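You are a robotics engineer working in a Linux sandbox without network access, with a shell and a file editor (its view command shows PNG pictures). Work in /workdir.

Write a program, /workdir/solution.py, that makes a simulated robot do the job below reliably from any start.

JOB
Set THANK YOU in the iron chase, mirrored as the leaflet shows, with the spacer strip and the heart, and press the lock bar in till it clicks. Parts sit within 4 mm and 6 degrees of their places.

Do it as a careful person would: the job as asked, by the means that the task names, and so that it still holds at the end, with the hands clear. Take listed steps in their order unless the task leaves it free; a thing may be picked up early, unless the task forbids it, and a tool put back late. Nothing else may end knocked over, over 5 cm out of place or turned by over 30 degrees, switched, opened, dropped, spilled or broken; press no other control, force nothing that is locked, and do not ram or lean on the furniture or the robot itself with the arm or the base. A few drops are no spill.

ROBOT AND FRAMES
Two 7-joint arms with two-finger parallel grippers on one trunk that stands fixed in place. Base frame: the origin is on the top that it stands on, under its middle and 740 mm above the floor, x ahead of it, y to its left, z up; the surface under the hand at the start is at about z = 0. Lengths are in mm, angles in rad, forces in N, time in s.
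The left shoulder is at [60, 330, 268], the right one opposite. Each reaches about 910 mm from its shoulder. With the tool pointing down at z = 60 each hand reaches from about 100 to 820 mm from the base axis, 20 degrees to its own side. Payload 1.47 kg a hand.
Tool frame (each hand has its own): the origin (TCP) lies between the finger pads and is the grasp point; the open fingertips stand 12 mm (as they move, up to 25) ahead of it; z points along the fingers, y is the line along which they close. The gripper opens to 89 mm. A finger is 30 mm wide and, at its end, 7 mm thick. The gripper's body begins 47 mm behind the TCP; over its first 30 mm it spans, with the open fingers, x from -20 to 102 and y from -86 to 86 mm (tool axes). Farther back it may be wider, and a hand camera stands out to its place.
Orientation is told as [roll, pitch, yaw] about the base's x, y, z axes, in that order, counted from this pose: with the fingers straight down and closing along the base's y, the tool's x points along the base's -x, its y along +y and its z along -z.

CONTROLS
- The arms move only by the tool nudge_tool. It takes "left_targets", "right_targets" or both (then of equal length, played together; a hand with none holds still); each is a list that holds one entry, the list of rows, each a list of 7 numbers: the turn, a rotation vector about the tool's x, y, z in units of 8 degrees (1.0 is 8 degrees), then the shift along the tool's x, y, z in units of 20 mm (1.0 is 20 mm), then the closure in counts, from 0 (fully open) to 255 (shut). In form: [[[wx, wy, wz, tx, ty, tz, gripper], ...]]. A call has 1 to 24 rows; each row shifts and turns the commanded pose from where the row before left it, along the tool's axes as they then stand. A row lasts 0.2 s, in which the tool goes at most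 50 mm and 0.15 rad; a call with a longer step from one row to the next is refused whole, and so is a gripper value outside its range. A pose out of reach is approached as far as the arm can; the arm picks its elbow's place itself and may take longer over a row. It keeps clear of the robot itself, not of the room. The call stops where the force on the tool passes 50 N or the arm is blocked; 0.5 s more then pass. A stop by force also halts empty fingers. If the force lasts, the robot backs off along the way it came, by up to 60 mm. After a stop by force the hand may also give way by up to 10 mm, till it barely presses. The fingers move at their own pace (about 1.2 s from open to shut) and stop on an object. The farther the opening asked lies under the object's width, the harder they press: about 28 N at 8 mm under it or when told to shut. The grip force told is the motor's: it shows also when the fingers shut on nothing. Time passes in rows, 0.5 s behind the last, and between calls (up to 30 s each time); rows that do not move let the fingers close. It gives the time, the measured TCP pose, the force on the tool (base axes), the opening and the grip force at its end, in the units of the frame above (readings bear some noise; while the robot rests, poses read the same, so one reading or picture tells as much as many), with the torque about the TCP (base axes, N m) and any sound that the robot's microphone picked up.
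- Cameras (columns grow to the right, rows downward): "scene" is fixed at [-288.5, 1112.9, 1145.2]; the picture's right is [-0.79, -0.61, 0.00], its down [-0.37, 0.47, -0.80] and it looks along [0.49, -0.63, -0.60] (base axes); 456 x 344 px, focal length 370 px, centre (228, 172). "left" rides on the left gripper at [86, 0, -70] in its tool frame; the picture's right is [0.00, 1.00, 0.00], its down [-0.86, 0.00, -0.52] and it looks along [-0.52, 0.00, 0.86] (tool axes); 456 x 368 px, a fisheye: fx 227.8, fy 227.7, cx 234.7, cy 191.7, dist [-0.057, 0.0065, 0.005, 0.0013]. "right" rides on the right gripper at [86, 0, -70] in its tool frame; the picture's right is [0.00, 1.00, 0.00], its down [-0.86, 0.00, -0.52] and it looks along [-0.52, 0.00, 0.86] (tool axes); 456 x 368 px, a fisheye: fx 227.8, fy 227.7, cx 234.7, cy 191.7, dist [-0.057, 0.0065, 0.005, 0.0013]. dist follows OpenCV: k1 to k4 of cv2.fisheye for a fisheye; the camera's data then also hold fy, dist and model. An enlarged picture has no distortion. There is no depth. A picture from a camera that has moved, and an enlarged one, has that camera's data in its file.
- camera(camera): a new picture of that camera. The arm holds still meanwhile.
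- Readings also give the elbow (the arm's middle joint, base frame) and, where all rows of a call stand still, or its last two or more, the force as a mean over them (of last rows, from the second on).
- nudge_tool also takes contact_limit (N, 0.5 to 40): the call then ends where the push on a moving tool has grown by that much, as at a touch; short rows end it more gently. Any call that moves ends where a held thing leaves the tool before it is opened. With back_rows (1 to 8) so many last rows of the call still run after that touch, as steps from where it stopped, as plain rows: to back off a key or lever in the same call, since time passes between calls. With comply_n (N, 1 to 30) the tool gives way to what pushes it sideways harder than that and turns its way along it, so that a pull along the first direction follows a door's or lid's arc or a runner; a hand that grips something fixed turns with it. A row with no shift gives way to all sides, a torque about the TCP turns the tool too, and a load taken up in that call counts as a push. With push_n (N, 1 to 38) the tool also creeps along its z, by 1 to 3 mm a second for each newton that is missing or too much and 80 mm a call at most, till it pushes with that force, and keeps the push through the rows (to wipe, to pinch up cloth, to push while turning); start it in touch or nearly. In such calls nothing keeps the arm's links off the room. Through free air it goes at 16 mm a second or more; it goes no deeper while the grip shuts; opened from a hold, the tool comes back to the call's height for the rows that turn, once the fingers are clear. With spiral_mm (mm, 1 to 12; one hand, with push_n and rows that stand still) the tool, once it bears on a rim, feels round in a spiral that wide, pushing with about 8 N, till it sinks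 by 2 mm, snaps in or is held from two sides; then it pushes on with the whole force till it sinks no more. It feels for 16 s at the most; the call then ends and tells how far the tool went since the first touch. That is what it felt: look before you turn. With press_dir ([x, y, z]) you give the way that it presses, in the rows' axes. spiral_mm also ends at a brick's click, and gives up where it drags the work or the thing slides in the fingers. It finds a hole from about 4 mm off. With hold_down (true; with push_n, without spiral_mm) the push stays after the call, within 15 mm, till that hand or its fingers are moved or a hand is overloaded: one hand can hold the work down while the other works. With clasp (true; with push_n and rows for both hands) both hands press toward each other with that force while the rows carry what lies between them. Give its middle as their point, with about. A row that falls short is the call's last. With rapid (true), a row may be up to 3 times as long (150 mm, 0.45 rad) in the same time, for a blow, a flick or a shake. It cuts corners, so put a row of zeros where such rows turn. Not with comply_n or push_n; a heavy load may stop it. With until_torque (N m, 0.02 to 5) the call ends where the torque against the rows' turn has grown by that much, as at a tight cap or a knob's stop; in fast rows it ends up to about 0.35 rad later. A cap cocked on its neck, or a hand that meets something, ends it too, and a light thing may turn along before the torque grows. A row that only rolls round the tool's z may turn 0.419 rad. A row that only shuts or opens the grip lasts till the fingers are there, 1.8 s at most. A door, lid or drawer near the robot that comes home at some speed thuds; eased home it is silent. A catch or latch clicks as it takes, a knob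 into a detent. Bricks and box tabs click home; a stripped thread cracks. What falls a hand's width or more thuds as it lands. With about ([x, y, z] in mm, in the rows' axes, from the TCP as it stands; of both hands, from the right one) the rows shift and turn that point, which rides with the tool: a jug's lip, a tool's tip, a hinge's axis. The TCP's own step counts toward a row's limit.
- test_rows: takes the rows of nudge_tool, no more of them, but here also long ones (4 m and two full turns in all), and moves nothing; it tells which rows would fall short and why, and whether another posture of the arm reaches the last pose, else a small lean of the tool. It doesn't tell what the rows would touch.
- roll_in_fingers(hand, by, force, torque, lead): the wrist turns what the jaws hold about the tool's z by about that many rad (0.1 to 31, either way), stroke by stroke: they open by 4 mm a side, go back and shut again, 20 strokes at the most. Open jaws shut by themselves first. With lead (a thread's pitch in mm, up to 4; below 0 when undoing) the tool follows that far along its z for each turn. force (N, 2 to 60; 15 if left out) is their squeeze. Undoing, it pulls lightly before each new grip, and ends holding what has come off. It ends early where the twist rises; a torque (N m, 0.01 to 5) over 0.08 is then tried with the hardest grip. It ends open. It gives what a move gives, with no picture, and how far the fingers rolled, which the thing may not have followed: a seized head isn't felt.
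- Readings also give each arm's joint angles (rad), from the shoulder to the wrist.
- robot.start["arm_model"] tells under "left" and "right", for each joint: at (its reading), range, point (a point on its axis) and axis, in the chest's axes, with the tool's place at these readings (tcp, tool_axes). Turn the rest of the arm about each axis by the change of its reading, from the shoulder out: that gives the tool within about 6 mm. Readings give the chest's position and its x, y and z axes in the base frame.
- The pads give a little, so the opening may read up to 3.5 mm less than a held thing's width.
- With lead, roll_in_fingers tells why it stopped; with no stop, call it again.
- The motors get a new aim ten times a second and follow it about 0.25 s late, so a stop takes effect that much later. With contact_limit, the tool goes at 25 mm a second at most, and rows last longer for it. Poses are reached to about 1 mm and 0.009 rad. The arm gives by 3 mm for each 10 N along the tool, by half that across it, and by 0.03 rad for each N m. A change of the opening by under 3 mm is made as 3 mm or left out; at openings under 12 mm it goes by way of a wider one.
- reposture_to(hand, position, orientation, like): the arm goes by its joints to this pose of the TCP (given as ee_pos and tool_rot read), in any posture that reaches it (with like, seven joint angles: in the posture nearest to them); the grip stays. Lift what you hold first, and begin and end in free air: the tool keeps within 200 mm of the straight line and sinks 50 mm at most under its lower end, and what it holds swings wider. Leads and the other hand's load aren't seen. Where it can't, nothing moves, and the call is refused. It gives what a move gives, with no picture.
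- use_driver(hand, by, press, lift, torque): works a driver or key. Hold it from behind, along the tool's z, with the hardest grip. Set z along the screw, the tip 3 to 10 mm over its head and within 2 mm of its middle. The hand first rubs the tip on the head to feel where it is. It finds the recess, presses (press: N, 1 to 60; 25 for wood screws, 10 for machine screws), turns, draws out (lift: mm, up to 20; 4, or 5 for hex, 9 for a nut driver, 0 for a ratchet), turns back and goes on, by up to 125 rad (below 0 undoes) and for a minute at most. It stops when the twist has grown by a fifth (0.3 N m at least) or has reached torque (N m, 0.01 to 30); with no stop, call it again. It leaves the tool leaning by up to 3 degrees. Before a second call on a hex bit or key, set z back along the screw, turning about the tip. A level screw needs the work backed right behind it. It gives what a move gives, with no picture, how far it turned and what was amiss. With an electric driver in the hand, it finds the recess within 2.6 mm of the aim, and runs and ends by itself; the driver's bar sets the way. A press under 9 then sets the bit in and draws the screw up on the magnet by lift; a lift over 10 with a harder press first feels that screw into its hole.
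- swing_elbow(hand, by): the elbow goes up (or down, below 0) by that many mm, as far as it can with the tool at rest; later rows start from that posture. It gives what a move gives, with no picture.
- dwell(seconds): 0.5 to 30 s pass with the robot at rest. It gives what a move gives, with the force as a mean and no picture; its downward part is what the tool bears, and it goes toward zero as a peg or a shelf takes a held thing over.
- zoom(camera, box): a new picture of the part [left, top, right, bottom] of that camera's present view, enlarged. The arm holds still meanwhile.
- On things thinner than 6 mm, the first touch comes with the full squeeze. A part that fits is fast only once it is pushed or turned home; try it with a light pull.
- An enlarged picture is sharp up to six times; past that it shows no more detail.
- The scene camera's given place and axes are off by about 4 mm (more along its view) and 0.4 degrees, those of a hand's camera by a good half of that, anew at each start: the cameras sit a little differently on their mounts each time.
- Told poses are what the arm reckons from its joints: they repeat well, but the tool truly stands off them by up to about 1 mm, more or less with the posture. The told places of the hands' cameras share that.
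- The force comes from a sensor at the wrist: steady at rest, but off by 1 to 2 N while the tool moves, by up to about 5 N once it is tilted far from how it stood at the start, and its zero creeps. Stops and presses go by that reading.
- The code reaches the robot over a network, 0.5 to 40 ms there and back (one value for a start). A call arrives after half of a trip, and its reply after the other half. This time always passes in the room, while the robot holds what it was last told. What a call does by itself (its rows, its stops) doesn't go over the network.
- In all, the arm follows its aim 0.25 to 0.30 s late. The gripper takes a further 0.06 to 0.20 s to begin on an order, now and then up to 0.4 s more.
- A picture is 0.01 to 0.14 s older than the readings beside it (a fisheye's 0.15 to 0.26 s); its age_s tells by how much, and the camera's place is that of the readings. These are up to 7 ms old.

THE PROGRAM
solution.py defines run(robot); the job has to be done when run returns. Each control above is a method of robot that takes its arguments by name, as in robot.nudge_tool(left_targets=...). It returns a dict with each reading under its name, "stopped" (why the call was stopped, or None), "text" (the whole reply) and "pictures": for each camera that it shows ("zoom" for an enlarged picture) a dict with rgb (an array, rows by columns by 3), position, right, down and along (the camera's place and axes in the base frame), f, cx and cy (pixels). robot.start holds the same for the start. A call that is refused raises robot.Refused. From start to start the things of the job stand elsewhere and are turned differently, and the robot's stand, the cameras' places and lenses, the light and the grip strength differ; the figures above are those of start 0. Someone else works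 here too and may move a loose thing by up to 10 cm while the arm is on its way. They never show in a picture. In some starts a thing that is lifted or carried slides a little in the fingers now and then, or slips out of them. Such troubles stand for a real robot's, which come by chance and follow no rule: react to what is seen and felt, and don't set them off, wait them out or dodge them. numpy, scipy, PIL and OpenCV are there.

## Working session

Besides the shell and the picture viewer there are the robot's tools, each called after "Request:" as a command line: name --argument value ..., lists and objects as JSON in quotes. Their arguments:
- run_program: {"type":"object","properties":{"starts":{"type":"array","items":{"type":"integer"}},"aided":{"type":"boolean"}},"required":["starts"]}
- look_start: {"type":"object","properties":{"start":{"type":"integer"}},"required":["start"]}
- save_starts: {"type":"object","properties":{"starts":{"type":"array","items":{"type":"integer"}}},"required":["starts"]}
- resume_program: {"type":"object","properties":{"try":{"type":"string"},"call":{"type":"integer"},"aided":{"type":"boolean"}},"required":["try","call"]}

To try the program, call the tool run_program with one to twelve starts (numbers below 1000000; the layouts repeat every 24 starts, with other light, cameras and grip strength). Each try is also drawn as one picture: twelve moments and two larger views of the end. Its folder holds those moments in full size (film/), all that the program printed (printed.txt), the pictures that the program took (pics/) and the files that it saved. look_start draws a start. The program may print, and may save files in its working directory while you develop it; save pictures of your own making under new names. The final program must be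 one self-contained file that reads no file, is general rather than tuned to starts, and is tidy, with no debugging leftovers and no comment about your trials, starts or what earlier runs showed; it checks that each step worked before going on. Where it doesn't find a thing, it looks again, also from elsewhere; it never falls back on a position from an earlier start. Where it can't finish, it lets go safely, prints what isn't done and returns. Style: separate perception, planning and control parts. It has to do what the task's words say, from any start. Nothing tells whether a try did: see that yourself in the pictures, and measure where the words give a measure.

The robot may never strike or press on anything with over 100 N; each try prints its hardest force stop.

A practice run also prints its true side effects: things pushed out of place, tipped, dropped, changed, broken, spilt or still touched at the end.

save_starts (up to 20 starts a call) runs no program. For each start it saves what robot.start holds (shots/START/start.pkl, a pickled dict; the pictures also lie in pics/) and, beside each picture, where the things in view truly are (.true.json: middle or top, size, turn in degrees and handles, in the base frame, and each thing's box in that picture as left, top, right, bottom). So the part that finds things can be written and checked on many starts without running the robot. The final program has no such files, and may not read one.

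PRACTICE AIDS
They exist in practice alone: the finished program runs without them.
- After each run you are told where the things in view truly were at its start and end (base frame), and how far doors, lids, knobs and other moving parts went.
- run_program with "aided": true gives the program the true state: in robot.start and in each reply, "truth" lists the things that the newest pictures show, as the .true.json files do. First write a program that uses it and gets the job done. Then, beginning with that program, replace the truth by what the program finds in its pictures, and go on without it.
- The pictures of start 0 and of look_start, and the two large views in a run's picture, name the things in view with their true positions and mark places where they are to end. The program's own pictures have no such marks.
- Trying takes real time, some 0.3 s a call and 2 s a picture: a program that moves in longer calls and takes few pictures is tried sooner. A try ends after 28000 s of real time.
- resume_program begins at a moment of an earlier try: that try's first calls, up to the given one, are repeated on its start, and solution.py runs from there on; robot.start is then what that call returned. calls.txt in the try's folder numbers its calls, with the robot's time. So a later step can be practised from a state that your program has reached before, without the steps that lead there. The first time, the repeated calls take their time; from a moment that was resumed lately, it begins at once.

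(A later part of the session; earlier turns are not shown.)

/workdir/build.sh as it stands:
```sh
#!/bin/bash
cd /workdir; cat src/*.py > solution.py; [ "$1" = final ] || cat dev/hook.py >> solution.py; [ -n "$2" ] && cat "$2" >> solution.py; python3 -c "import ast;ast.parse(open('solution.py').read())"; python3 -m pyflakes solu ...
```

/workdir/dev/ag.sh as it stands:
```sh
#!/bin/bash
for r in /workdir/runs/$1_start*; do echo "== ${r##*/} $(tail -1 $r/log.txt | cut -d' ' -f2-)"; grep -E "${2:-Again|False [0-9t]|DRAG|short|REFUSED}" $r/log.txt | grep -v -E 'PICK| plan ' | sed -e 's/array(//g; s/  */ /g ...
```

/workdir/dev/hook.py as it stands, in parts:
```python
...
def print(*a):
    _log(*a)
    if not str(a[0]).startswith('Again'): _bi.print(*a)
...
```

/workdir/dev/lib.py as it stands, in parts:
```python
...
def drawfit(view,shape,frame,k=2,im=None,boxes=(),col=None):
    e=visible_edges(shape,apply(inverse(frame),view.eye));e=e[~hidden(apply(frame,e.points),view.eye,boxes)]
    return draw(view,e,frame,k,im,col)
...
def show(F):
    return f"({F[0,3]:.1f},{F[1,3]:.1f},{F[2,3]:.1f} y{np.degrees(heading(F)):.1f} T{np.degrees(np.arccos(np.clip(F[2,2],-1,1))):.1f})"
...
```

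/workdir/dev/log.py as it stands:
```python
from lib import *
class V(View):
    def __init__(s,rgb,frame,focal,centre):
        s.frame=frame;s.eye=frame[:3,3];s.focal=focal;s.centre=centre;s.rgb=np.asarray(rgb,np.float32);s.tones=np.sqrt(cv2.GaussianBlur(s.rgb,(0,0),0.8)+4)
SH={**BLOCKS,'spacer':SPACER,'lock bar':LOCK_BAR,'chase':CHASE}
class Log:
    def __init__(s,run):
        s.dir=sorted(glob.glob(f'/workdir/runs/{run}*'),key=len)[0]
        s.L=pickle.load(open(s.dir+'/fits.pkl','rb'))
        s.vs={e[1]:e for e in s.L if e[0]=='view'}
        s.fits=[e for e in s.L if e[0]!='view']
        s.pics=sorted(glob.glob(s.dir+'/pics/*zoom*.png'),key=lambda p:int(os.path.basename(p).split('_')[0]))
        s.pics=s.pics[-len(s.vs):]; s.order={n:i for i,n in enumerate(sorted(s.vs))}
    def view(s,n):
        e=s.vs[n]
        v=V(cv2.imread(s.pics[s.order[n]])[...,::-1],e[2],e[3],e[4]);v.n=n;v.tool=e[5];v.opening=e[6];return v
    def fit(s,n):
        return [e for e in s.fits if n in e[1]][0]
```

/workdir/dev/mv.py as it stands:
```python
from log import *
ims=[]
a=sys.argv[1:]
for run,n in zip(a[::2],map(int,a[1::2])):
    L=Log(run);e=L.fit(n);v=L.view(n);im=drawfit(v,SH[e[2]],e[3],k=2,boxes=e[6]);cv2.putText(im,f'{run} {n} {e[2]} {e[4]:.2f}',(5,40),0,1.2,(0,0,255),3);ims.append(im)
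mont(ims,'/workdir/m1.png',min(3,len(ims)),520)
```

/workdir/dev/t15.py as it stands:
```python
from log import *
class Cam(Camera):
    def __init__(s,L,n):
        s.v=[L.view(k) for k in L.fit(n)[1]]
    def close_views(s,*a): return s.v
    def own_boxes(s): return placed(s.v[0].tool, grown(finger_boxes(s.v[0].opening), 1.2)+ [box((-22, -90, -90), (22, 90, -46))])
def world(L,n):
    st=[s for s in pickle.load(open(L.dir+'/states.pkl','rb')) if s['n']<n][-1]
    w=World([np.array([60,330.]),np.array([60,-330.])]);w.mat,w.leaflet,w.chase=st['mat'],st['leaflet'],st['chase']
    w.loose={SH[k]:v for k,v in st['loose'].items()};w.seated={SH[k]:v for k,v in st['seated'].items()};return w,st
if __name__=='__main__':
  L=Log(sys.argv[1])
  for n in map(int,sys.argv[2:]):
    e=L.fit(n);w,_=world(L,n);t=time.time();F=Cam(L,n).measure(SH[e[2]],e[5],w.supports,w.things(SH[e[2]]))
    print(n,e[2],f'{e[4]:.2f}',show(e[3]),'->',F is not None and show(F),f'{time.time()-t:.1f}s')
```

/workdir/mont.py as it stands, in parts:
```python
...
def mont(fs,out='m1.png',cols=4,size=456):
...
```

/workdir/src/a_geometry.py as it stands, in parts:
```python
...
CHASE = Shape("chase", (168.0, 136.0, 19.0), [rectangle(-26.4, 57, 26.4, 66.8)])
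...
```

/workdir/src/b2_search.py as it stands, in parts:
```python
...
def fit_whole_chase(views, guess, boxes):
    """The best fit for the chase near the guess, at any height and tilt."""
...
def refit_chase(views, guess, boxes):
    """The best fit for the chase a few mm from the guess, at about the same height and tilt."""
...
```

```bash
cd /workdir; for s in 5 7; do echo == $s; grep -E "TOPPLED|NO TIP|Again|measure|PICK|SEATED|world|short|DRAG" runs/022_start$s/log.txt | sed -e 's/vs guess.*//; s/open.*goal//; s/\[[^]]*\] chase ([^)]*)//' | cut -c1-125; done
```

```text
== 5
#33 66s world  missing [] off []
#38 79s NO TIP T
#38 79s NO TIP H
#45 93s measure A True 0.88 (293.9,552.0,18.7 y-26.2 T0.0) true(295,551,18.4 y-27 T0) 
#46 93s PICK A left  (350.0,-125.0,23.0 y0.0 T90.0)
#58 114s TOPPLED A [1. 0. 0.]
#62 119s measure A True 0.90 (349.1,-125.8,24.6 y169.9 T89.4) true(348,-126,21.4 y-173 T90) 
#63 119s PICK A left  (350.0,-125.0,21.3 y45.0 T180.0)
#75 144s TOPPLED A [-0. -0. -1.]
#126 204s world  missing ['A'] off []
#132 223s measure T True 0.96 (486.8,393.0,17.6 y-72.0 T0.3) true(487,394,18.4 y-72 T0) 
#133 223s PICK T left  False
#158 258s measure T True 0.98 (221.6,52.8,22.1 y75.4 T1.6) true(220,53,22.4 y75 T0) 
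#158 258s SEATED T misfit 0.14 [-0.76 -0.96 0.81 r[ 1.6 -0.8  0.2]]
#162 265s measure H True 0.89 (531.3,39.3,13.9 y151.7 T19.3) true(533,38,13.3 y151 T19) 
#163 265s PICK H left  False
#187 298s measure H True 0.93 (213.6,26.0,20.8 y75.3 T0.7) true(213,27,22.4 y75 T0) 
#187 298s SEATED H misfit 0.09 [-0.58 -0.06 -0.25 r[ 1.1 -0.2  0.1]]
#199 302s world  missing ['A'] off []
#199 302s world  missing [] off [('A', '(346.1,-115.9,29.0 y45.0 T90.0)', 'true(350,-124,18.4 y45 T180)')]
#202 327s measure A False 0.06 (346.3,-115.5,32.1 y-140.2 T89.9) true(350,-124,18.4 y45 T180) 
#202 327s Again: the A is not where it was.
#218 332s world  missing ['A'] off []
#218 332s world  missing [] off []
#222 368s measure A True 0.64 (352.8,-122.3,20.6 y-135.2 T179.9) true(350,-124,18.4 y45 T180) 
#225 372s measure A True 0.25 (347.4,-126.6,17.8 y46.7 T179.9) true(350,-124,18.4 y45 T180) 
#226 372s PICK A left  (350.0,-125.0,23.0 y45.0 T90.0)
#241 395s measure A True 0.88 (352.4,-124.1,23.4 y48.0 T90.9) true(348,-126,21.4 y7 T90) 
#244 398s measure A True 0.30 (349.7,-129.1,20.1 y-130.8 T90.9) true(348,-126,21.4 y7 T90) 
#245 398s PICK A left  (350.0,-125.0,18.0 y0.0 T0.0)
#270 448s measure A True 0.89 (351.5,-125.4,17.4 y0.2 T0.2) true(350,-124,18.4 y0 T0) 
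#271 448s PICK A left  False
#295 479s measure A True 0.90 (205.8,-2.2,18.3 y75.4 T4.4) true(206,-2,22.4 y75 T0) 
#295 479s SEATED A misfit 0.48 [-0.84 0.96 -3.11 r[4.3 1.3 0.1]]
== 7
#33 64s world  missing [] off []
#46 93s measure T True 0.87 (291.9,161.0,18.8 y38.8 T0.2) true(293,162,18.4 y39 T0) 
#47 93s PICK T left  (325.0,-125.0,21.5 y0.0 T90.0)
#58 112s TOPPLED T [1. 0. 0.]
#63 124s measure H True 0.94 (403.1,-113.3,19.4 y-1.0 T0.5) true(403,-112,18.4 y-1 T0) 
#64 124s   TEST left hand would fall short: row 10, 11, 12, 13, 14, 15, 16, 17, 18, 19, 20, 21 (row 10: the arm is stretched;
#64 124s Again test the arm does not get there
#76 151s measure H True 0.92 (403.2,-114.0,19.4 y-1.1 T0.5) true(403,-112,18.4 y-1 T0) 
#77 151s PICK H left  (350.0,-200.0,29.0 y135.0 T90.0)
#90 175s TOPPLED H [0. 1. 0.]
#100 197s   TEST left hand would fall short: row 14, 15, 16, 17 (row 14: the arm would meet the robot's body; short by 7.0 mm
#100 197s Again test the arm does not get there
#108 212s   TEST left hand would fall short: row 14, 15, 16, 17 (row 14: the arm would meet the robot's body; short by 5.0 mm
#108 212s Again test the arm does not get there
#116 228s   TEST left hand would fall short: row 14, 15, 16, 17 (row 14: the arm would meet the robot's body; short by 7.0 mm
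#116 228s Again test the arm does not get there
#116 228s NO TIP A
#173 298s world  missing ['T', 'H'] off []
#180 308s world  missing ['T', 'H'] off []
#180 308s world  missing ['H'] off []
#183 324s measure T True 0.85 (326.2,-125.1,23.6 y-149.6 T89.5) true(324,-125,20.4 y178 T90) 
#191 342s measure T True 0.34 (325.5,-126.6,19.1 y-8.5 T89.8) true(324,-125,20.4 y178 T90) 
#194 345s measure T True 0.81 (326.7,-125.9,23.7 y2.8 T90.8) true(324,-125,20.4 y178 T90) 
#195 345s PICK T left  (350.0,-125.0,18.0 y45.0 T0.0)
#210 368s measure T True 0.97 (351.0,-124.9,19.1 y44.9 T0.1) true(350,-125,18.4 y45 T0) 
#211 368s PICK T left  False
#237 406s measure T True 0.96 (162.6,-32.0,22.4 y-176.8 T0.2) true(162,-32,22.4 y-177 T0) 
#237 406s SEATED T misfit 0.07 [-0.60 -0.66 0.40 r[ 0.2 -0.5  0. ]]
#244 412s world  missing ['H'] off []
#244 412s world  missing [] off []
#247 429s measure H True 0.77 (351.1,-198.8,27.6 y134.6 T90.6) true(350,-199,27.4 y135 T90) 
#252 439s measure H True 0.59 (348.2,-201.2,26.8 y137.4 T90.3) true(350,-199,27.4 y135 T90) 
#253 439s PICK H left  (350.0,-125.0,18.0 y135.0 T0.0)
#270 469s measure H True 0.97 (349.6,-124.1,19.2 y135.1 T0.2) true(349,-124,18.4 y-45 T0) 
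#271 469s PICK H left  False
#295 500s measure H True 0.92 (189.5,-31.2,22.3 y-177.0 T0.1) true(189,-31,22.4 y3 T0) 
#295 500s SEATED H misfit 0.07 [-0.44 0.12 -0.46 r[-0.1 -0.3 -0.1]]
#303 522s measure A True 0.96 (152.1,219.6,15.7 y49.2 T15.1) true(152,219,16.4 y49 T16) 
#304 522s PICK A right  (375.0,0.0,18.0 y0.0 T0.0)
#324 559s measure A True 0.93 (374.9,-0.7,18.5 y-0.2 T0.2) true(374,1,18.4 y0 T0) 
#325 559s PICK A left  False
#350 594s measure A True 0.94 (218.5,-30.9,19.8 y-176.6 T4.0) true(218,-29,22.4 y-177 T0) 
#350 594s SEATED A misfit 0.50 [-1.07 0.98 -3.23 r[2.5 1.7 0.3]]
```

```bash
cd /workdir; ./build.sh dev
```

```text
2507 solution.py
```

Request:
run_program --starts '[100,101,103,104,106,107,110]' --aided true

```text
start 100: the program ran to its end; ended at 781 s after 509 calls; force stops 0; side effects: none; picture: runs/023_start100/film.png
truly, at the start (base frame, mm): iron chase middle [234.0, 99.0, 18.0], turned -90.0 degrees; letter t block middle [230.0, 232.0, 20.0], turned 128.0 degrees; letter h block middle [371.0, -164.0, 20.0], turned -32.0 degrees; letter a block middle [195.0, 310.0, 18.0], turned -43.0 degrees; letter n block middle [304.0, -57.0, 20.0], turned -38.0 degrees; letter k block middle [440.0, 378.0, 20.0], turned -59.0 degrees; letter y block middle [366.0, 250.0, 20.0], turned -138.0 degrees; letter o block middle [383.0, 92.0, 20.0], turned -69.0 degrees; letter u block middle [193.0, -470.0, 12.0], turned 18.0 degrees; heart block middle [537.0, -45.0, 16.0], turned -61.0 degrees; spacer strip middle [492.0, 207.0, 17.0], turned 89.0 degrees; lock bar middle [433.0, 484.0, 16.0], turned 109.0 degrees; letter l block middle [354.0, 427.0, 20.0], turned -99.0 degrees; letter e block middle [270.0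, 286.0, 20.0], turned -85.0 degrees; green work mat middle [356.0, 67.0, 4.0], turned -90.0 degrees; wood type leaflet middle [626.0, 247.0, 133.0], turned -91.0 degrees
truly, at the end (base frame, mm): iron chase middle [234.0, 99.0, 18.0], turned -90.0 degrees; letter t block middle [267.0, 42.0, 24.0], turned -90.0 degrees; letter h block middle [268.0, 69.0, 24.0], turned 90.0 degrees; letter a block middle [268.0, 98.0, 24.0], turned -90.0 degrees; letter n block middle [267.0, 128.0, 24.0], turned 90.0 degrees; letter k block middle [267.0, 155.0, 24.0], turned -89.0 degrees; letter y block middle [366.0, 250.0, 20.0], turned -138.0 degrees; letter o block middle [383.0, 92.0, 20.0], turned -69.0 degrees; letter u block middle [193.0, -470.0, 12.0], turned 18.0 degrees; heart block middle [538.0, -45.0, 16.0], turned -61.0 degrees; spacer strip middle [226.0, 99.0, 21.0], turned -90.0 degrees; lock bar middle [433.0, 484.0, 16.0], turned 109.0 degrees
Not done: spacer, Y, O, U, heart, lock bar, the click; the spacer does not come to its place.

start 101: the program ran to its end; ended at 783 s after 514 calls; force stops 0; side effects: none; picture: runs/023_start101/film.png
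truly, at the start (base frame, mm): iron chase middle [238.0, -11.0, 18.0], turned 75.0 degrees; letter t block middle [487.0, 394.0, 20.0], turned -72.0 degrees; letter h block middle [533.0, 38.0, 15.0], turned 151.0 degrees; letter a block middle [295.0, 551.0, 20.0], turned -26.0 degrees; letter n block middle [294.0, 274.0, 20.0], turned 22.0 degrees; letter k block middle [223.0, 451.0, 20.0], turned 9.0 degrees; letter y block middle [392.0, 296.0, 20.0], turned 37.0 degrees; letter o block middle [492.0, 481.0, 20.0], turned -115.0 degrees; letter u block middle [296.0, -326.0, 16.0], turned -4.0 degrees; heart block middle [482.0, -41.0, 20.0], turned -123.0 degrees; spacer strip middle [472.0, 176.0, 17.0], turned 66.0 degrees; lock bar middle [440.0, 500.0, 19.0], turned -95.0 degrees; green work mat middle [360.0, 150.0, 4.0], turned -90.0 degrees; letter l block middle [360.0, 510.0, 20.0], turned -100.0 degrees; letter e block middle [275.0, 370.0, 20.0], turned -86.0 degrees; wood type leaflet middle [634.0, 340.0, 133.0], turned -90.0 degrees
truly, at the end (base frame, mm): iron chase middle [238.0, -10.0, 18.0], turned 75.0 degrees; letter t block middle [219.0, 54.0, 24.0], turned 75.0 degrees; letter h block middle [212.0, 27.0, 24.0], turned 75.0 degrees; letter a block middle [205.0, -1.0, 24.0], turned 75.0 degrees; letter n block middle [197.0, -29.0, 24.0], turned 75.0 degrees; letter k block middle [190.0, -58.0, 24.0], turned 75.0 degrees; letter y block middle [268.0, 40.0, 24.0], turned 75.0 degrees; letter o block middle [261.0, 11.0, 24.0], turned -105.0 degrees; letter u block middle [253.0, -17.0, 24.0], turned 75.0 degrees; heart block middle [243.0, -57.0, 24.0], turned 75.0 degrees; spacer strip middle [229.0, -8.0, 21.0], turned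 75.0 degrees; lock bar middle [283.0, -22.0, 23.0], turned -105.0 degrees
THANK YOU is set and locked.

start 103: the program ran to its end; ended at 1105 s after 692 calls; force stops 0; side effects: none; picture: runs/023_start103/film.png
truly, at the start (base frame, mm): iron chase middle [217.0, 5.0, 18.0], turned -177.0 degrees; letter t block middle [293.0, 162.0, 20.0], turned 39.0 degrees; letter h block middle [403.0, -112.0, 20.0], turned -1.0 degrees; letter a block middle [152.0, 219.0, 18.0], turned 49.0 degrees; letter n block middle [185.0, 131.0, 20.0], turned 46.0 degrees; letter k block middle [440.0, 313.0, 20.0], turned 166.0 degrees; letter y block middle [293.0, 290.0, 20.0], turned 69.0 degrees; letter o block middle [285.0, 418.0, 20.0], turned 45.0 degrees; letter u block middle [227.0, -354.0, 20.0], turned -88.0 degrees; heart block middle [384.0, -284.0, 20.0], turned -44.0 degrees; spacer strip middle [162.0, 419.0, 17.0], turned 169.0 degrees; lock bar middle [388.0, 184.0, 16.0], turned 119.0 degrees; green work mat middle [310.0, 0.0, 4.0], turned -90.0 degrees; receipt printer plug middle [770.0, -170.0, 186.0], turned 90.0 degrees; wood type leaflet middle [582.0, 179.0, 133.0], turned -93.0 degrees; outlet box middle [770.0, -170.0, 172.0], turned 90.0 degrees
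truly, at the end (base frame, mm): iron chase middle [217.0, 5.0, 18.0], turned -177.0 degrees; letter t block middle [161.0, -33.0, 24.0], turned -177.0 degrees; letter h block middle [189.0, -31.0, 24.0], turned -177.0 degrees; letter a block middle [218.0, -29.0, 24.0], turned -177.0 degrees; letter n block middle [247.0, -28.0, 24.0], turned -177.0 degrees; letter k block middle [275.0, -26.0, 24.0], turned -177.0 degrees; letter y block middle [160.0, 18.0, 24.0], turned -177.0 degrees; letter o block middle [189.0, 20.0, 24.0], turned -177.0 degrees; letter u block middle [218.0, 22.0, 24.0], turned -177.0 degrees; heart block middle [258.0, 24.0, 24.0], turned -177.0 degrees; spacer strip middle [217.0, -4.0, 21.0], turned -177.0 degrees; lock bar middle [214.0, 52.0, 23.0], turned 3.0 degrees
THANK YOU is set and locked.

start 104: the program ran to its end; ended at 757 s after 511 calls; force stops 0; side effects: none; picture: runs/023_start104/film.png
truly, at the start (base frame, mm): iron chase middle [238.0, 29.0, 18.0], turned -82.0 degrees; letter t block middle [453.0, 453.0, 20.0], turned -43.0 degrees; letter h block middle [500.0, -67.0, 20.0], turned 146.0 degrees; letter a block middle [195.0, 326.0, 17.0], turned -40.0 degrees; letter n block middle [231.0, 203.0, 20.0], turned -59.0 degrees; letter k block middle [392.0, 519.0, 18.0], turned 169.0 degrees; letter y block middle [497.0, 318.0, 20.0], turned 98.0 degrees; letter o block middle [457.0, 73.0, 20.0], turned 169.0 degrees; letter u block middle [213.0, -105.0, 20.0], turned -66.0 degrees; heart block middle [419.0, -33.0, 20.0], turned -152.0 degrees; spacer strip middle [400.0, 198.0, 17.0], turned 49.0 degrees; lock bar middle [200.0, 499.0, 15.0], turned -42.0 degrees; letter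 l block middle [360.0, 410.0, 20.0], turned -100.0 degrees; green work mat middle [360.0, 50.0, 4.0], turned -90.0 degrees; letter e block middle [275.0, 270.0, 20.0], turned -86.0 degrees; wood type leaflet middle [638.0, 241.0, 133.0], turned -89.0 degrees
truly, at the end (base frame, mm): iron chase middle [238.0, 29.0, 18.0], turned -82.0 degrees; letter t block middle [280.0, -23.0, 24.0], turned -82.0 degrees; letter h block middle [276.0, 4.0, 24.0], turned 98.0 degrees; letter a block middle [272.0, 33.0, 24.0], turned -82.0 degrees; letter n block middle [268.0, 62.0, 24.0], turned 98.0 degrees; letter k block middle [264.0, 89.0, 24.0], turned -82.0 degrees; letter y block middle [230.0, -30.0, 24.0], turned -82.0 degrees; letter o block middle [225.0, 0.0, 24.0], turned 98.0 degrees; letter u block middle [221.0, 28.0, 24.0], turned -82.0 degrees; heart block middle [215.0, 68.0, 24.0], turned -82.0 degrees; spacer strip middle [247.0, 29.0, 21.0], turned -82.0 degrees; lock bar middle [192.0, 22.0, 23.0], turned -82.0 degrees
THANK YOU is set and locked.

start 106: the program ran to its end; ended at 824 s after 554 calls; force stops 0; side effects: none; picture: runs/023_start106/film.png
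truly, at the start (base frame, mm): iron chase middle [252.0, 67.0, 18.0], turned -172.0 degrees; letter t block middle [335.0, 303.0, 20.0], turned 97.0 degrees; letter h block middle [428.0, -64.0, 20.0], turned -29.0 degrees; letter a block middle [206.0, 501.0, 19.0], turned -65.0 degrees; letter n block middle [259.0, -82.0, 20.0], turned 38.0 degrees; letter k block middle [194.0, 400.0, 19.0], turned 81.0 degrees; letter y block middle [383.0, 85.0, 20.0], turned 69.0 degrees; letter o block middle [307.0, 490.0, 20.0], turned -64.0 degrees; letter u block middle [220.0, -404.0, 20.0], turned -128.0 degrees; heart block middle [542.0, -226.0, 12.0], turned 174.0 degrees; spacer strip middle [469.0, 112.0, 17.0], turned -124.0 degrees; lock bar middle [484.0, 465.0, 16.0], turned 86.0 degrees; wood type leaflet middle [629.0, 294.0, 133.0], turned -90.0 degrees; letter l block middle [349.0, 395.0, 20.0], turned -100.0 degrees; green work mat middle [351.0, 35.0, 4.0], turned -90.0 degrees; letter e block middle [265.0, 255.0, 20.0], turned -86.0 degrees
truly, at the end (base frame, mm): iron chase middle [252.0, 67.0, 18.0], turned -172.0 degrees; letter t block middle [200.0, 25.0, 24.0], turned -172.0 degrees; letter h block middle [227.0, 28.0, 24.0], turned 8.0 degrees; letter a block middle [256.0, 33.0, 24.0], turned -172.0 degrees; letter n block middle [285.0, 37.0, 24.0], turned -172.0 degrees; letter k block middle [312.0, 41.0, 24.0], turned -172.0 degrees; letter y block middle [193.0, 75.0, 24.0], turned -172.0 degrees; letter o block middle [222.0, 79.0, 24.0], turned 8.0 degrees; letter u block middle [251.0, 84.0, 24.0], turned -172.0 degrees; heart block middle [291.0, 89.0, 24.0], turned -172.0 degrees; spacer strip middle [252.0, 58.0, 21.0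], turned 8.0 degrees; lock bar middle [245.0, 113.0, 23.0], turned -172.0 degrees
THANK YOU is set and locked.

start 107: the program ran to its end; ended at 1030 s after 631 calls; force stops 0; side effects: none; picture: runs/023_start107/film.png
truly, at the start (base frame, mm): iron chase middle [179.0, 29.0, 18.0], turned -110.0 degrees; letter t block middle [405.0, 104.0, 20.0], turned 46.0 degrees; letter h block middle [411.0, -110.0, 20.0], turned -79.0 degrees; letter a block middle [448.0, 453.0, 20.0], turned -19.0 degrees; letter n block middle [140.0, 187.0, 16.0], turned 73.0 degrees; letter k block middle [189.0, 403.0, 20.0], turned 9.0 degrees; letter y block middle [438.0, 263.0, 20.0], turned -85.0 degrees; letter o block middle [424.0, 356.0, 20.0], turned -109.0 degrees; letter u block middle [176.0, -400.0, 20.0], turned -46.0 degrees; heart block middle [476.0, -331.0, 17.0], turned -122.0 degrees; spacer strip middle [336.0, 215.0, 17.0], turned -1.0 degrees; lock bar middle [349.0, 506.0, 16.0], turned 29.0 degrees; wood type leaflet middle [584.0, 240.0, 133.0], turned -90.0 degrees; letter l block middle [310.0, 410.0, 20.0], turned -100.0 degrees; letter e block middle [225.0, 270.0, 20.0], turned -86.0 degrees; green work mat middle [310.0, 50.0, 4.0], turned -90.0 degrees
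truly, at the end (base frame, mm): iron chase middle [179.0, 28.0, 18.0], turned -110.0 degrees; letter t block middle [191.0, -37.0, 24.0], turned -110.0 degrees; letter h block middle [201.0, -12.0, 24.0], turned 70.0 degrees; letter a block middle [211.0, 16.0, 24.0], turned -110.0 degrees; letter n block middle [221.0, 43.0, 24.0], turned -110.0 degrees; letter k block middle [231.0, 70.0, 24.0], turned -110.0 degrees; letter y block middle [144.0, -19.0, 24.0], turned -110.0 degrees; letter o block middle [154.0, 9.0, 24.0], turned 70.0 degrees; letter u block middle [164.0, 36.0, 24.0], turned -110.0 degrees; heart block middle [178.0, 75.0, 24.0], turned -110.0 degrees; spacer strip middle [187.0, 25.0, 21.0], turned -110.0 degrees; lock bar middle [135.0, 45.0, 23.0], turned -110.0 degrees
THANK YOU is set and locked.

start 110: the program ran to its end; ended at 898 s after 581 calls; force stops 0; side effects: none; picture: runs/023_start110/film.png
truly, at the start (base frame, mm): iron chase middle [190.0, 21.0, 18.0], turned -168.0 degrees; letter t block middle [299.0, 196.0, 20.0], turned 105.0 degrees; letter h block middle [380.0, -312.0, 20.0], turned 153.0 degrees; letter a block middle [360.0, 178.0, 20.0], turned 15.0 degrees; letter n block middle [238.0, 136.0, 20.0], turned -79.0 degrees; letter k block middle [291.0, 288.0, 20.0], turned -48.0 degrees; letter y block middle [443.0, 390.0, 20.0], turned -130.0 degrees; letter o block middle [236.0, 546.0, 20.0], turned 22.0 degrees; heart block middle [475.0, -86.0, 17.0], turned 57.0 degrees; spacer strip middle [411.0, 282.0, 17.0], turned 119.0 degrees; lock bar middle [257.0, 436.0, 16.0], turned 96.0 degrees; letter l block middle [310.0, 460.0, 20.0], turned -100.0 degrees; wood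 type leaflet middle [584.0, 290.0, 133.0], turned -90.0 degrees; letter e block middle [225.0, 320.0, 20.0], turned -86.0 degrees; receipt printer plug middle [770.0, -70.0, 186.0], turned 90.0 degrees; outlet box middle [770.0, -70.0, 172.0], turned 90.0 degrees
truly, at the end (base frame, mm): iron chase middle [190.0, 21.0, 18.0], turned -168.0 degrees; letter t block middle [141.0, -25.0, 24.0], turned -168.0 degrees; letter h block middle [168.0, -19.0, 24.0], turned 12.0 degrees; letter a block middle [196.0, -13.0, 24.0], turned -168.0 degrees; letter n block middle [225.0, -6.0, 24.0], turned 12.0 degrees; letter k block middle [252.0, 0.0, 24.0], turned -168.0 degrees; letter y block middle [131.0, 25.0, 24.0], turned -168.0 degrees; letter o block middle [159.0, 32.0, 24.0], turned -168.0 degrees; letter u block middle [188.0, 38.0, 24.0], turned -168.0 degrees; heart block middle [228.0, 46.0, 24.0], turned -168.0 degrees; spacer strip middle [191.0, 12.0, 21.0], turned -168.0 degrees; lock bar middle [180.0, 67.0, 23.0], turned -168.0 degrees
THANK YOU is set and locked.
```

```bash
cd /workdir; dev/ag.sh 023 'Again|measure .* False|DRAG|  short|REFUSED' 130; grep -n -m1 -A28 "release spacer" runs/023_start100/log.txt | cut -c1-210
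```

```text
== 023_start100 781s real 897 cpu 119
#145 256s short right [158.65 1.72] [308. -14. 86.] [-0.6 0.5 1.5 2.4 -0.7 0.8 1.6] [ 0.3 -0.4 -0.6]
#145 256s Again: the N slipped out.
#256 424s Again: the chase is not where it was.
#266 436s Again: the chase is not where it was.
== 023_start101 783s real 1004 cpu 110
#83 162s short left [110.15 0.48] [320. -7. 95.] [-0.4 0.5 1.4 2.3 -0.7 1. 0.1] [ 0. 0.3 -0.3]
#83 162s Again: the H slipped out.
#258 450s short left [167.23 0.1 ] [391. 73. 82.] [-0.8 1.1 1.6 2.3 -1.2 1.3 -0.4] [ 0.5 0.3 -0.3]
#258 450s Again: the spacer slipped out.
#493 766s short left [10.71 0.01] [281. -20. 101.] [-0.4 1.4 1.7 2.3 -1.3 1.5 0.1] [ 1.5 -0.1 -0.9]
== 023_start103 1105s real 1384 cpu 220
#295 482s Again: the arm does not get there.
#304 502s Again: the arm does not get there.
#334 553s short left [29.68 0.1 ] [ 319. -101. 83.] [ 3.1 -1.3 -1.6 2.1 -1.6 1.6 -1. ] [-0.2 -0.6 -0.1]
#334 553s Again: the arm was held up.
#514 832s DRAG heart None 0
#514 832s Again: there is no way to take the heart.
== 023_start104 756s real 935 cpu 84
== 023_start106 824s real 1030 cpu 110
#171 290s measure K False 0.51 (192.7,399.1,15.9 y83.3 T19.0) true(194,400,16.4 y81 T20) vs guess [-1.34 -2.32 1.50 r[ 0.6 -3.9 1.
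#171 290s Again: the K is not where it was.
#194 330s Again: the arm does not get there.
== 023_start107 1030s real 1205 cpu 111
#242 417s Again: no place for the spacer.
== 023_start110 898s real 1090 cpu 112
#275 454s short left [346.05 0.47] [406. 231. 86.] [ 1.6 -0.4 -1.3 2.6 -0.6 0.7 1.4] [-0.6 -0.5 0.2]
#275 454s Again: the Y slipped out.
#389 634s Again: the arm does not get there.
#391 634s Again: the arm does not get there.
#458 730s short left [1.4 0.01] [383. 24. 87.] [ 2.6 -1.3 -1.6 2. -1. 1.5 1.4] [-0.8 -0.7 0.4]
#458 730s Again: the lock bar slipped out.
92:#249 417s release spacer [-0.45 -17.00 2.48 r[-0.   0.4  0.1]] F [ 0.2 -0.2 -0.2]
93-#251 419s PUSH 17.1
94-#256 424s chase hover 0.33 False true(234,99,18.0 y-90 T0) [3.64 2.38 -0.68 r[ 0.   0.  -0.2]]
95-#256 424s Again: the chase is not where it was.
96-#256 424s STATE spacer right [-0.1  1.2  1.6  2.2 -1.3  1.3 -1.1]
97-#261 430s chase above 0.92 (235.8,99.3,16.6 y-89.5 T1.0) true(234,99,18.0 y-90 T0) [-0.84 0.85 -0.26 r[-0.1 -0.2 -0. ]]
98-#261 430s PUSH 17.9
99-#266 436s chase hover 0.34 False true(234,99,18.0 y-90 T0) [4.20 1.32 -0.74 r[-0.   0.  -0.2]]
100-#266 436s Again: the chase is not where it was.
101-#266 436s STATE spacer right [-0.1  1.2  1.6  2.2 -1.3  1.3 -1.1]
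102-#272 446s chase above 0.93 (233.2,99.0,16.7 y-89.5 T0.2) true(234,99,18.0 y-90 T0) [0.27 -2.53 0.15 r[-0.8 -0.1 -0. ]]
103-#272 446s PUSH 15.4
104-#278 456s chase hover 0.36 False true(234,99,18.0 y-90 T0) [4.52 3.46 -0.77 r[-0.1  0.  -0.3]]
105-#278 456s Again: the chase is not where it was.
106-#278 456s STATE spacer right [-0.1  1.2  1.6  2.2 -1.3  1.3 -1.1]
107-#283 462s chase above 0.89 (235.4,100.3,16.9 y-89.6 T1.1) true(234,99,18.0 y-90 T0) [-1.25 2.21 0.16 r[ 0.8  0.3 -0.1]]
108-#283 462s PUSH 17.6
109-#288 466s chase hover 0.33 False true(234,99,18.0 y-90 T0) [5.11 1.62 -0.41 r[-0.  0. -0.]]
110-#288 466s Again: the chase is not where it was.
111-#288 466s STATE spacer right [-0.1  1.2  1.6  2.2 -1.3  1.3 -1.1]
112-#293 472s chase above 0.93 (235.5,100.3,17.0 y-89.6 T1.1) true(234,99,18.0 y-90 T0) [-0.04 0.09 0.10 r[ 0.  -0.1 -0. ]]
113-#293 472s PUSH 17.7
114-#298 476s chase hover 0.32 False true(234,99,18.0 y-90 T0) [5.01 1.62 -0.38 r[-0.   0.   0.1]]
115-#298 476s Again: the chase is not where it was.
116-#298 476s STATE spacer right [-0.1  1.2  1.6  2.2 -1.3  1.3 -1.1]
117-#304 487s chase above 0.93 (233.2,98.9,16.9 y-89.5 T0.5) true(234,99,18.0 y-90 T0) [1.39 -2.32 -0.05 r[-0.6 -0.3  0.1]]
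118-#304 487s PUSH 15.4
119-#310 497s chase hover 0.31 False true(234,99,18.0 y-90 T0) [3.30 3.29 -0.19 r[-0.1  0.  -0.2]]
120-#310 497s Again: the chase is not where it was.
```

```bash
cd /workdir/dev; python3 mv.py 023_start100 255 023_start100 256 023_start100 261; grep -E "mount|chase (hover|above)" ../runs/023_start100/log.txt | head -19 | cut -c1-135
```

```text
#7 15s mount left [1.01 -0.55 5.44 r[-0.1  0.   0.2]]
#13 34s mount left [1.01 -0.55 5.44 r[-0.1  0.   0.2]]
#23 57s mount right [-2.81 -0.12 1.02 r[-0.  -0.1  0.1]]
#29 70s mount right [-2.81 -0.12 1.02 r[-0.  -0.1  0.1]]
#38 84s chase above 0.89 (234.1,98.4,16.9 y-89.5 T0.3) true(234,99,18.0 y-90 T0) [-1.46 2.54 -0.53 r[0.  0.5 0.1]]
#53 104s chase hover 0.85 (235.2,98.6,16.8 y-89.6 T0.3) true(234,99,18.0 y-90 T0) [-0.14 1.11 -0.06 r[ 0.  0. -0.]]
#66 125s chase above 0.88 (233.4,99.0,17.0 y-89.5 T0.0) true(234,99,18.0 y-90 T0) [-0.47 -1.84 0.18 r[-0.3  0.1  0.1]]
#85 158s chase hover 0.86 (234.4,97.4,17.0 y-89.6 T0.0) true(234,99,18.0 y-90 T0) [1.61 0.96 0.03 r[ 0.  -0.  -0.2]]
#99 181s chase above 0.88 (234.4,100.2,16.7 y-89.7 T0.6) true(234,99,18.0 y-90 T0) [-2.80 0.06 -0.29 r[ 0.6  0.3 -0. ]]
#118 213s chase hover 0.70 (234.0,100.8,17.5 y-89.5 T0.6) true(234,99,18.0 y-90 T0) [-0.62 -0.45 0.80 r[-0.  -0.   0.2]]
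#132 238s chase above 0.89 (235.9,99.6,17.0 y-89.6 T0.9) true(234,99,18.0 y-90 T0) [1.26 1.90 -0.51 r[ 0.3 -0.2 -0.1]]
#170 297s chase hover 0.82 (235.3,98.7,17.4 y-89.4 T0.9) true(234,99,18.0 y-90 T0) [0.91 -0.59 0.36 r[-0.   0.   0.2]]
#183 316s chase above 0.92 (235.9,99.1,16.9 y-89.6 T1.0) true(234,99,18.0 y-90 T0) [-0.47 0.65 -0.48 r[ 0.2 -0.  -0.2]]
#202 343s chase hover 0.48 (234.3,97.9,17.4 y-89.4 T1.0) true(234,99,18.0 y-90 T0) [1.18 -1.63 0.51 r[-0.   0.   0.1]]
#219 372s chase above 0.90 (235.2,99.1,16.7 y-89.7 T1.1) true(234,99,18.0 y-90 T0) [-1.19 0.86 -0.68 r[ 0.1  0.2 -0.3]]
#243 406s chase hover 0.84 (234.9,98.4,16.8 y-89.5 T1.1) true(234,99,18.0 y-90 T0) [0.71 -0.26 0.11 r[ 0.  -0.   0.2]]
#256 424s chase hover 0.33 False true(234,99,18.0 y-90 T0) [3.64 2.38 -0.68 r[ 0.   0.  -0.2]]
#261 430s chase above 0.92 (235.8,99.3,16.6 y-89.5 T1.0) true(234,99,18.0 y-90 T0) [-0.84 0.85 -0.26 r[-0.1 -0.2 -0. ]]
#266 436s chase hover 0.34 False true(234,99,18.0 y-90 T0) [4.20 1.32 -0.74 r[-0.   0.  -0.2]]
```

View /workdir/m1.png

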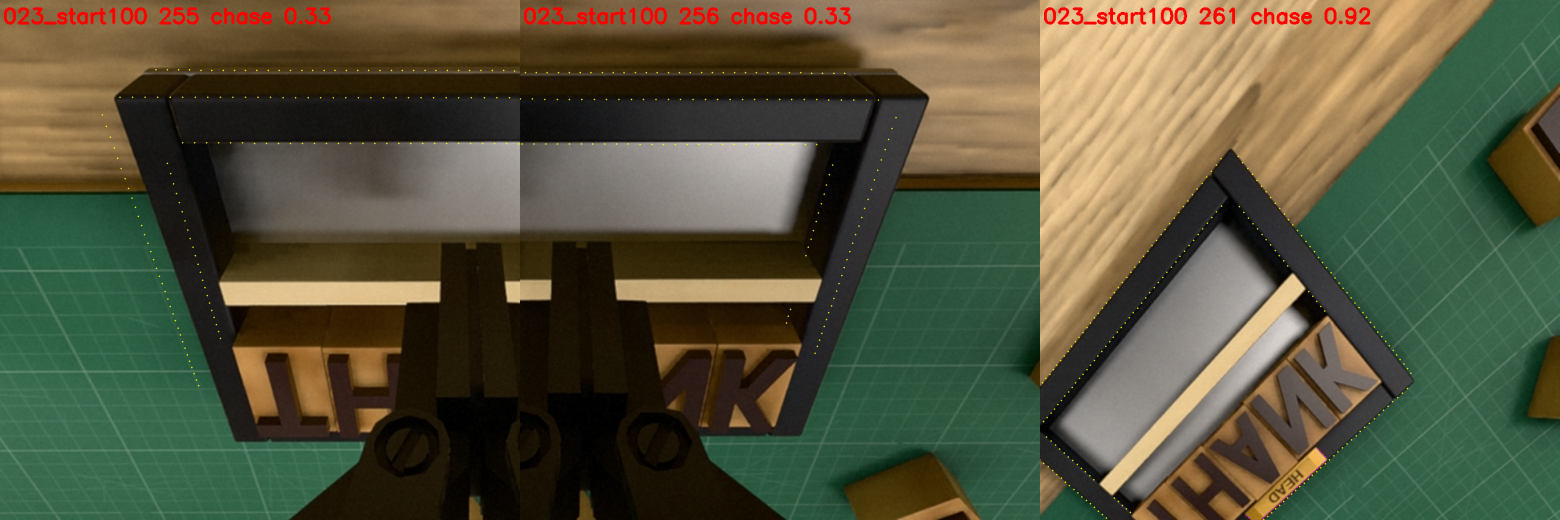

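```bash
cd /workdir/dev; cat > t32.py <<'E'
from t15 import *
L=Log(sys.argv[1]);ims=[]
for n in map(int,sys.argv[2:]):
    e=L.fit(n);v=[L.view(k) for k in e[1]];f=refit_chase(v,e[5],list(e[6]));print(n,round(f.score,2),f.count,show(f.frame),show(e[5]))
    g=fit_whole_chase(v,e[5],list(e[6]));print('   free',round(g.score,2),show(g.frame))
    if not ims: ims=[drawfit(x,CHASE,f.frame,k=3,boxes=e[6]) for x in v]
mont(ims,'/workdir/m1.png',2,700)
E
python3 t32.py 023_start100 256 266 278
```

```text
256 0.47 270 (236.5,100.4,16.9 y-89.1 T1.1) (234.9,98.4,16.8 y-89.5 T1.1)
   free 0.81 (241.5,108.1,8.5 y-90.3 T2.7)
266 0.47 272 (236.8,100.4,16.7 y-89.8 T1.0) (235.8,99.3,16.6 y-89.5 T1.0)
   free 0.81 (241.3,107.8,8.1 y-90.3 T2.6)
278 0.48 272 (234.6,100.6,17.0 y-89.5 T0.2) (233.2,99.0,16.7 y-89.5 T0.2)
   free 0.82 (241.2,107.8,8.4 y-90.2 T2.4)
```

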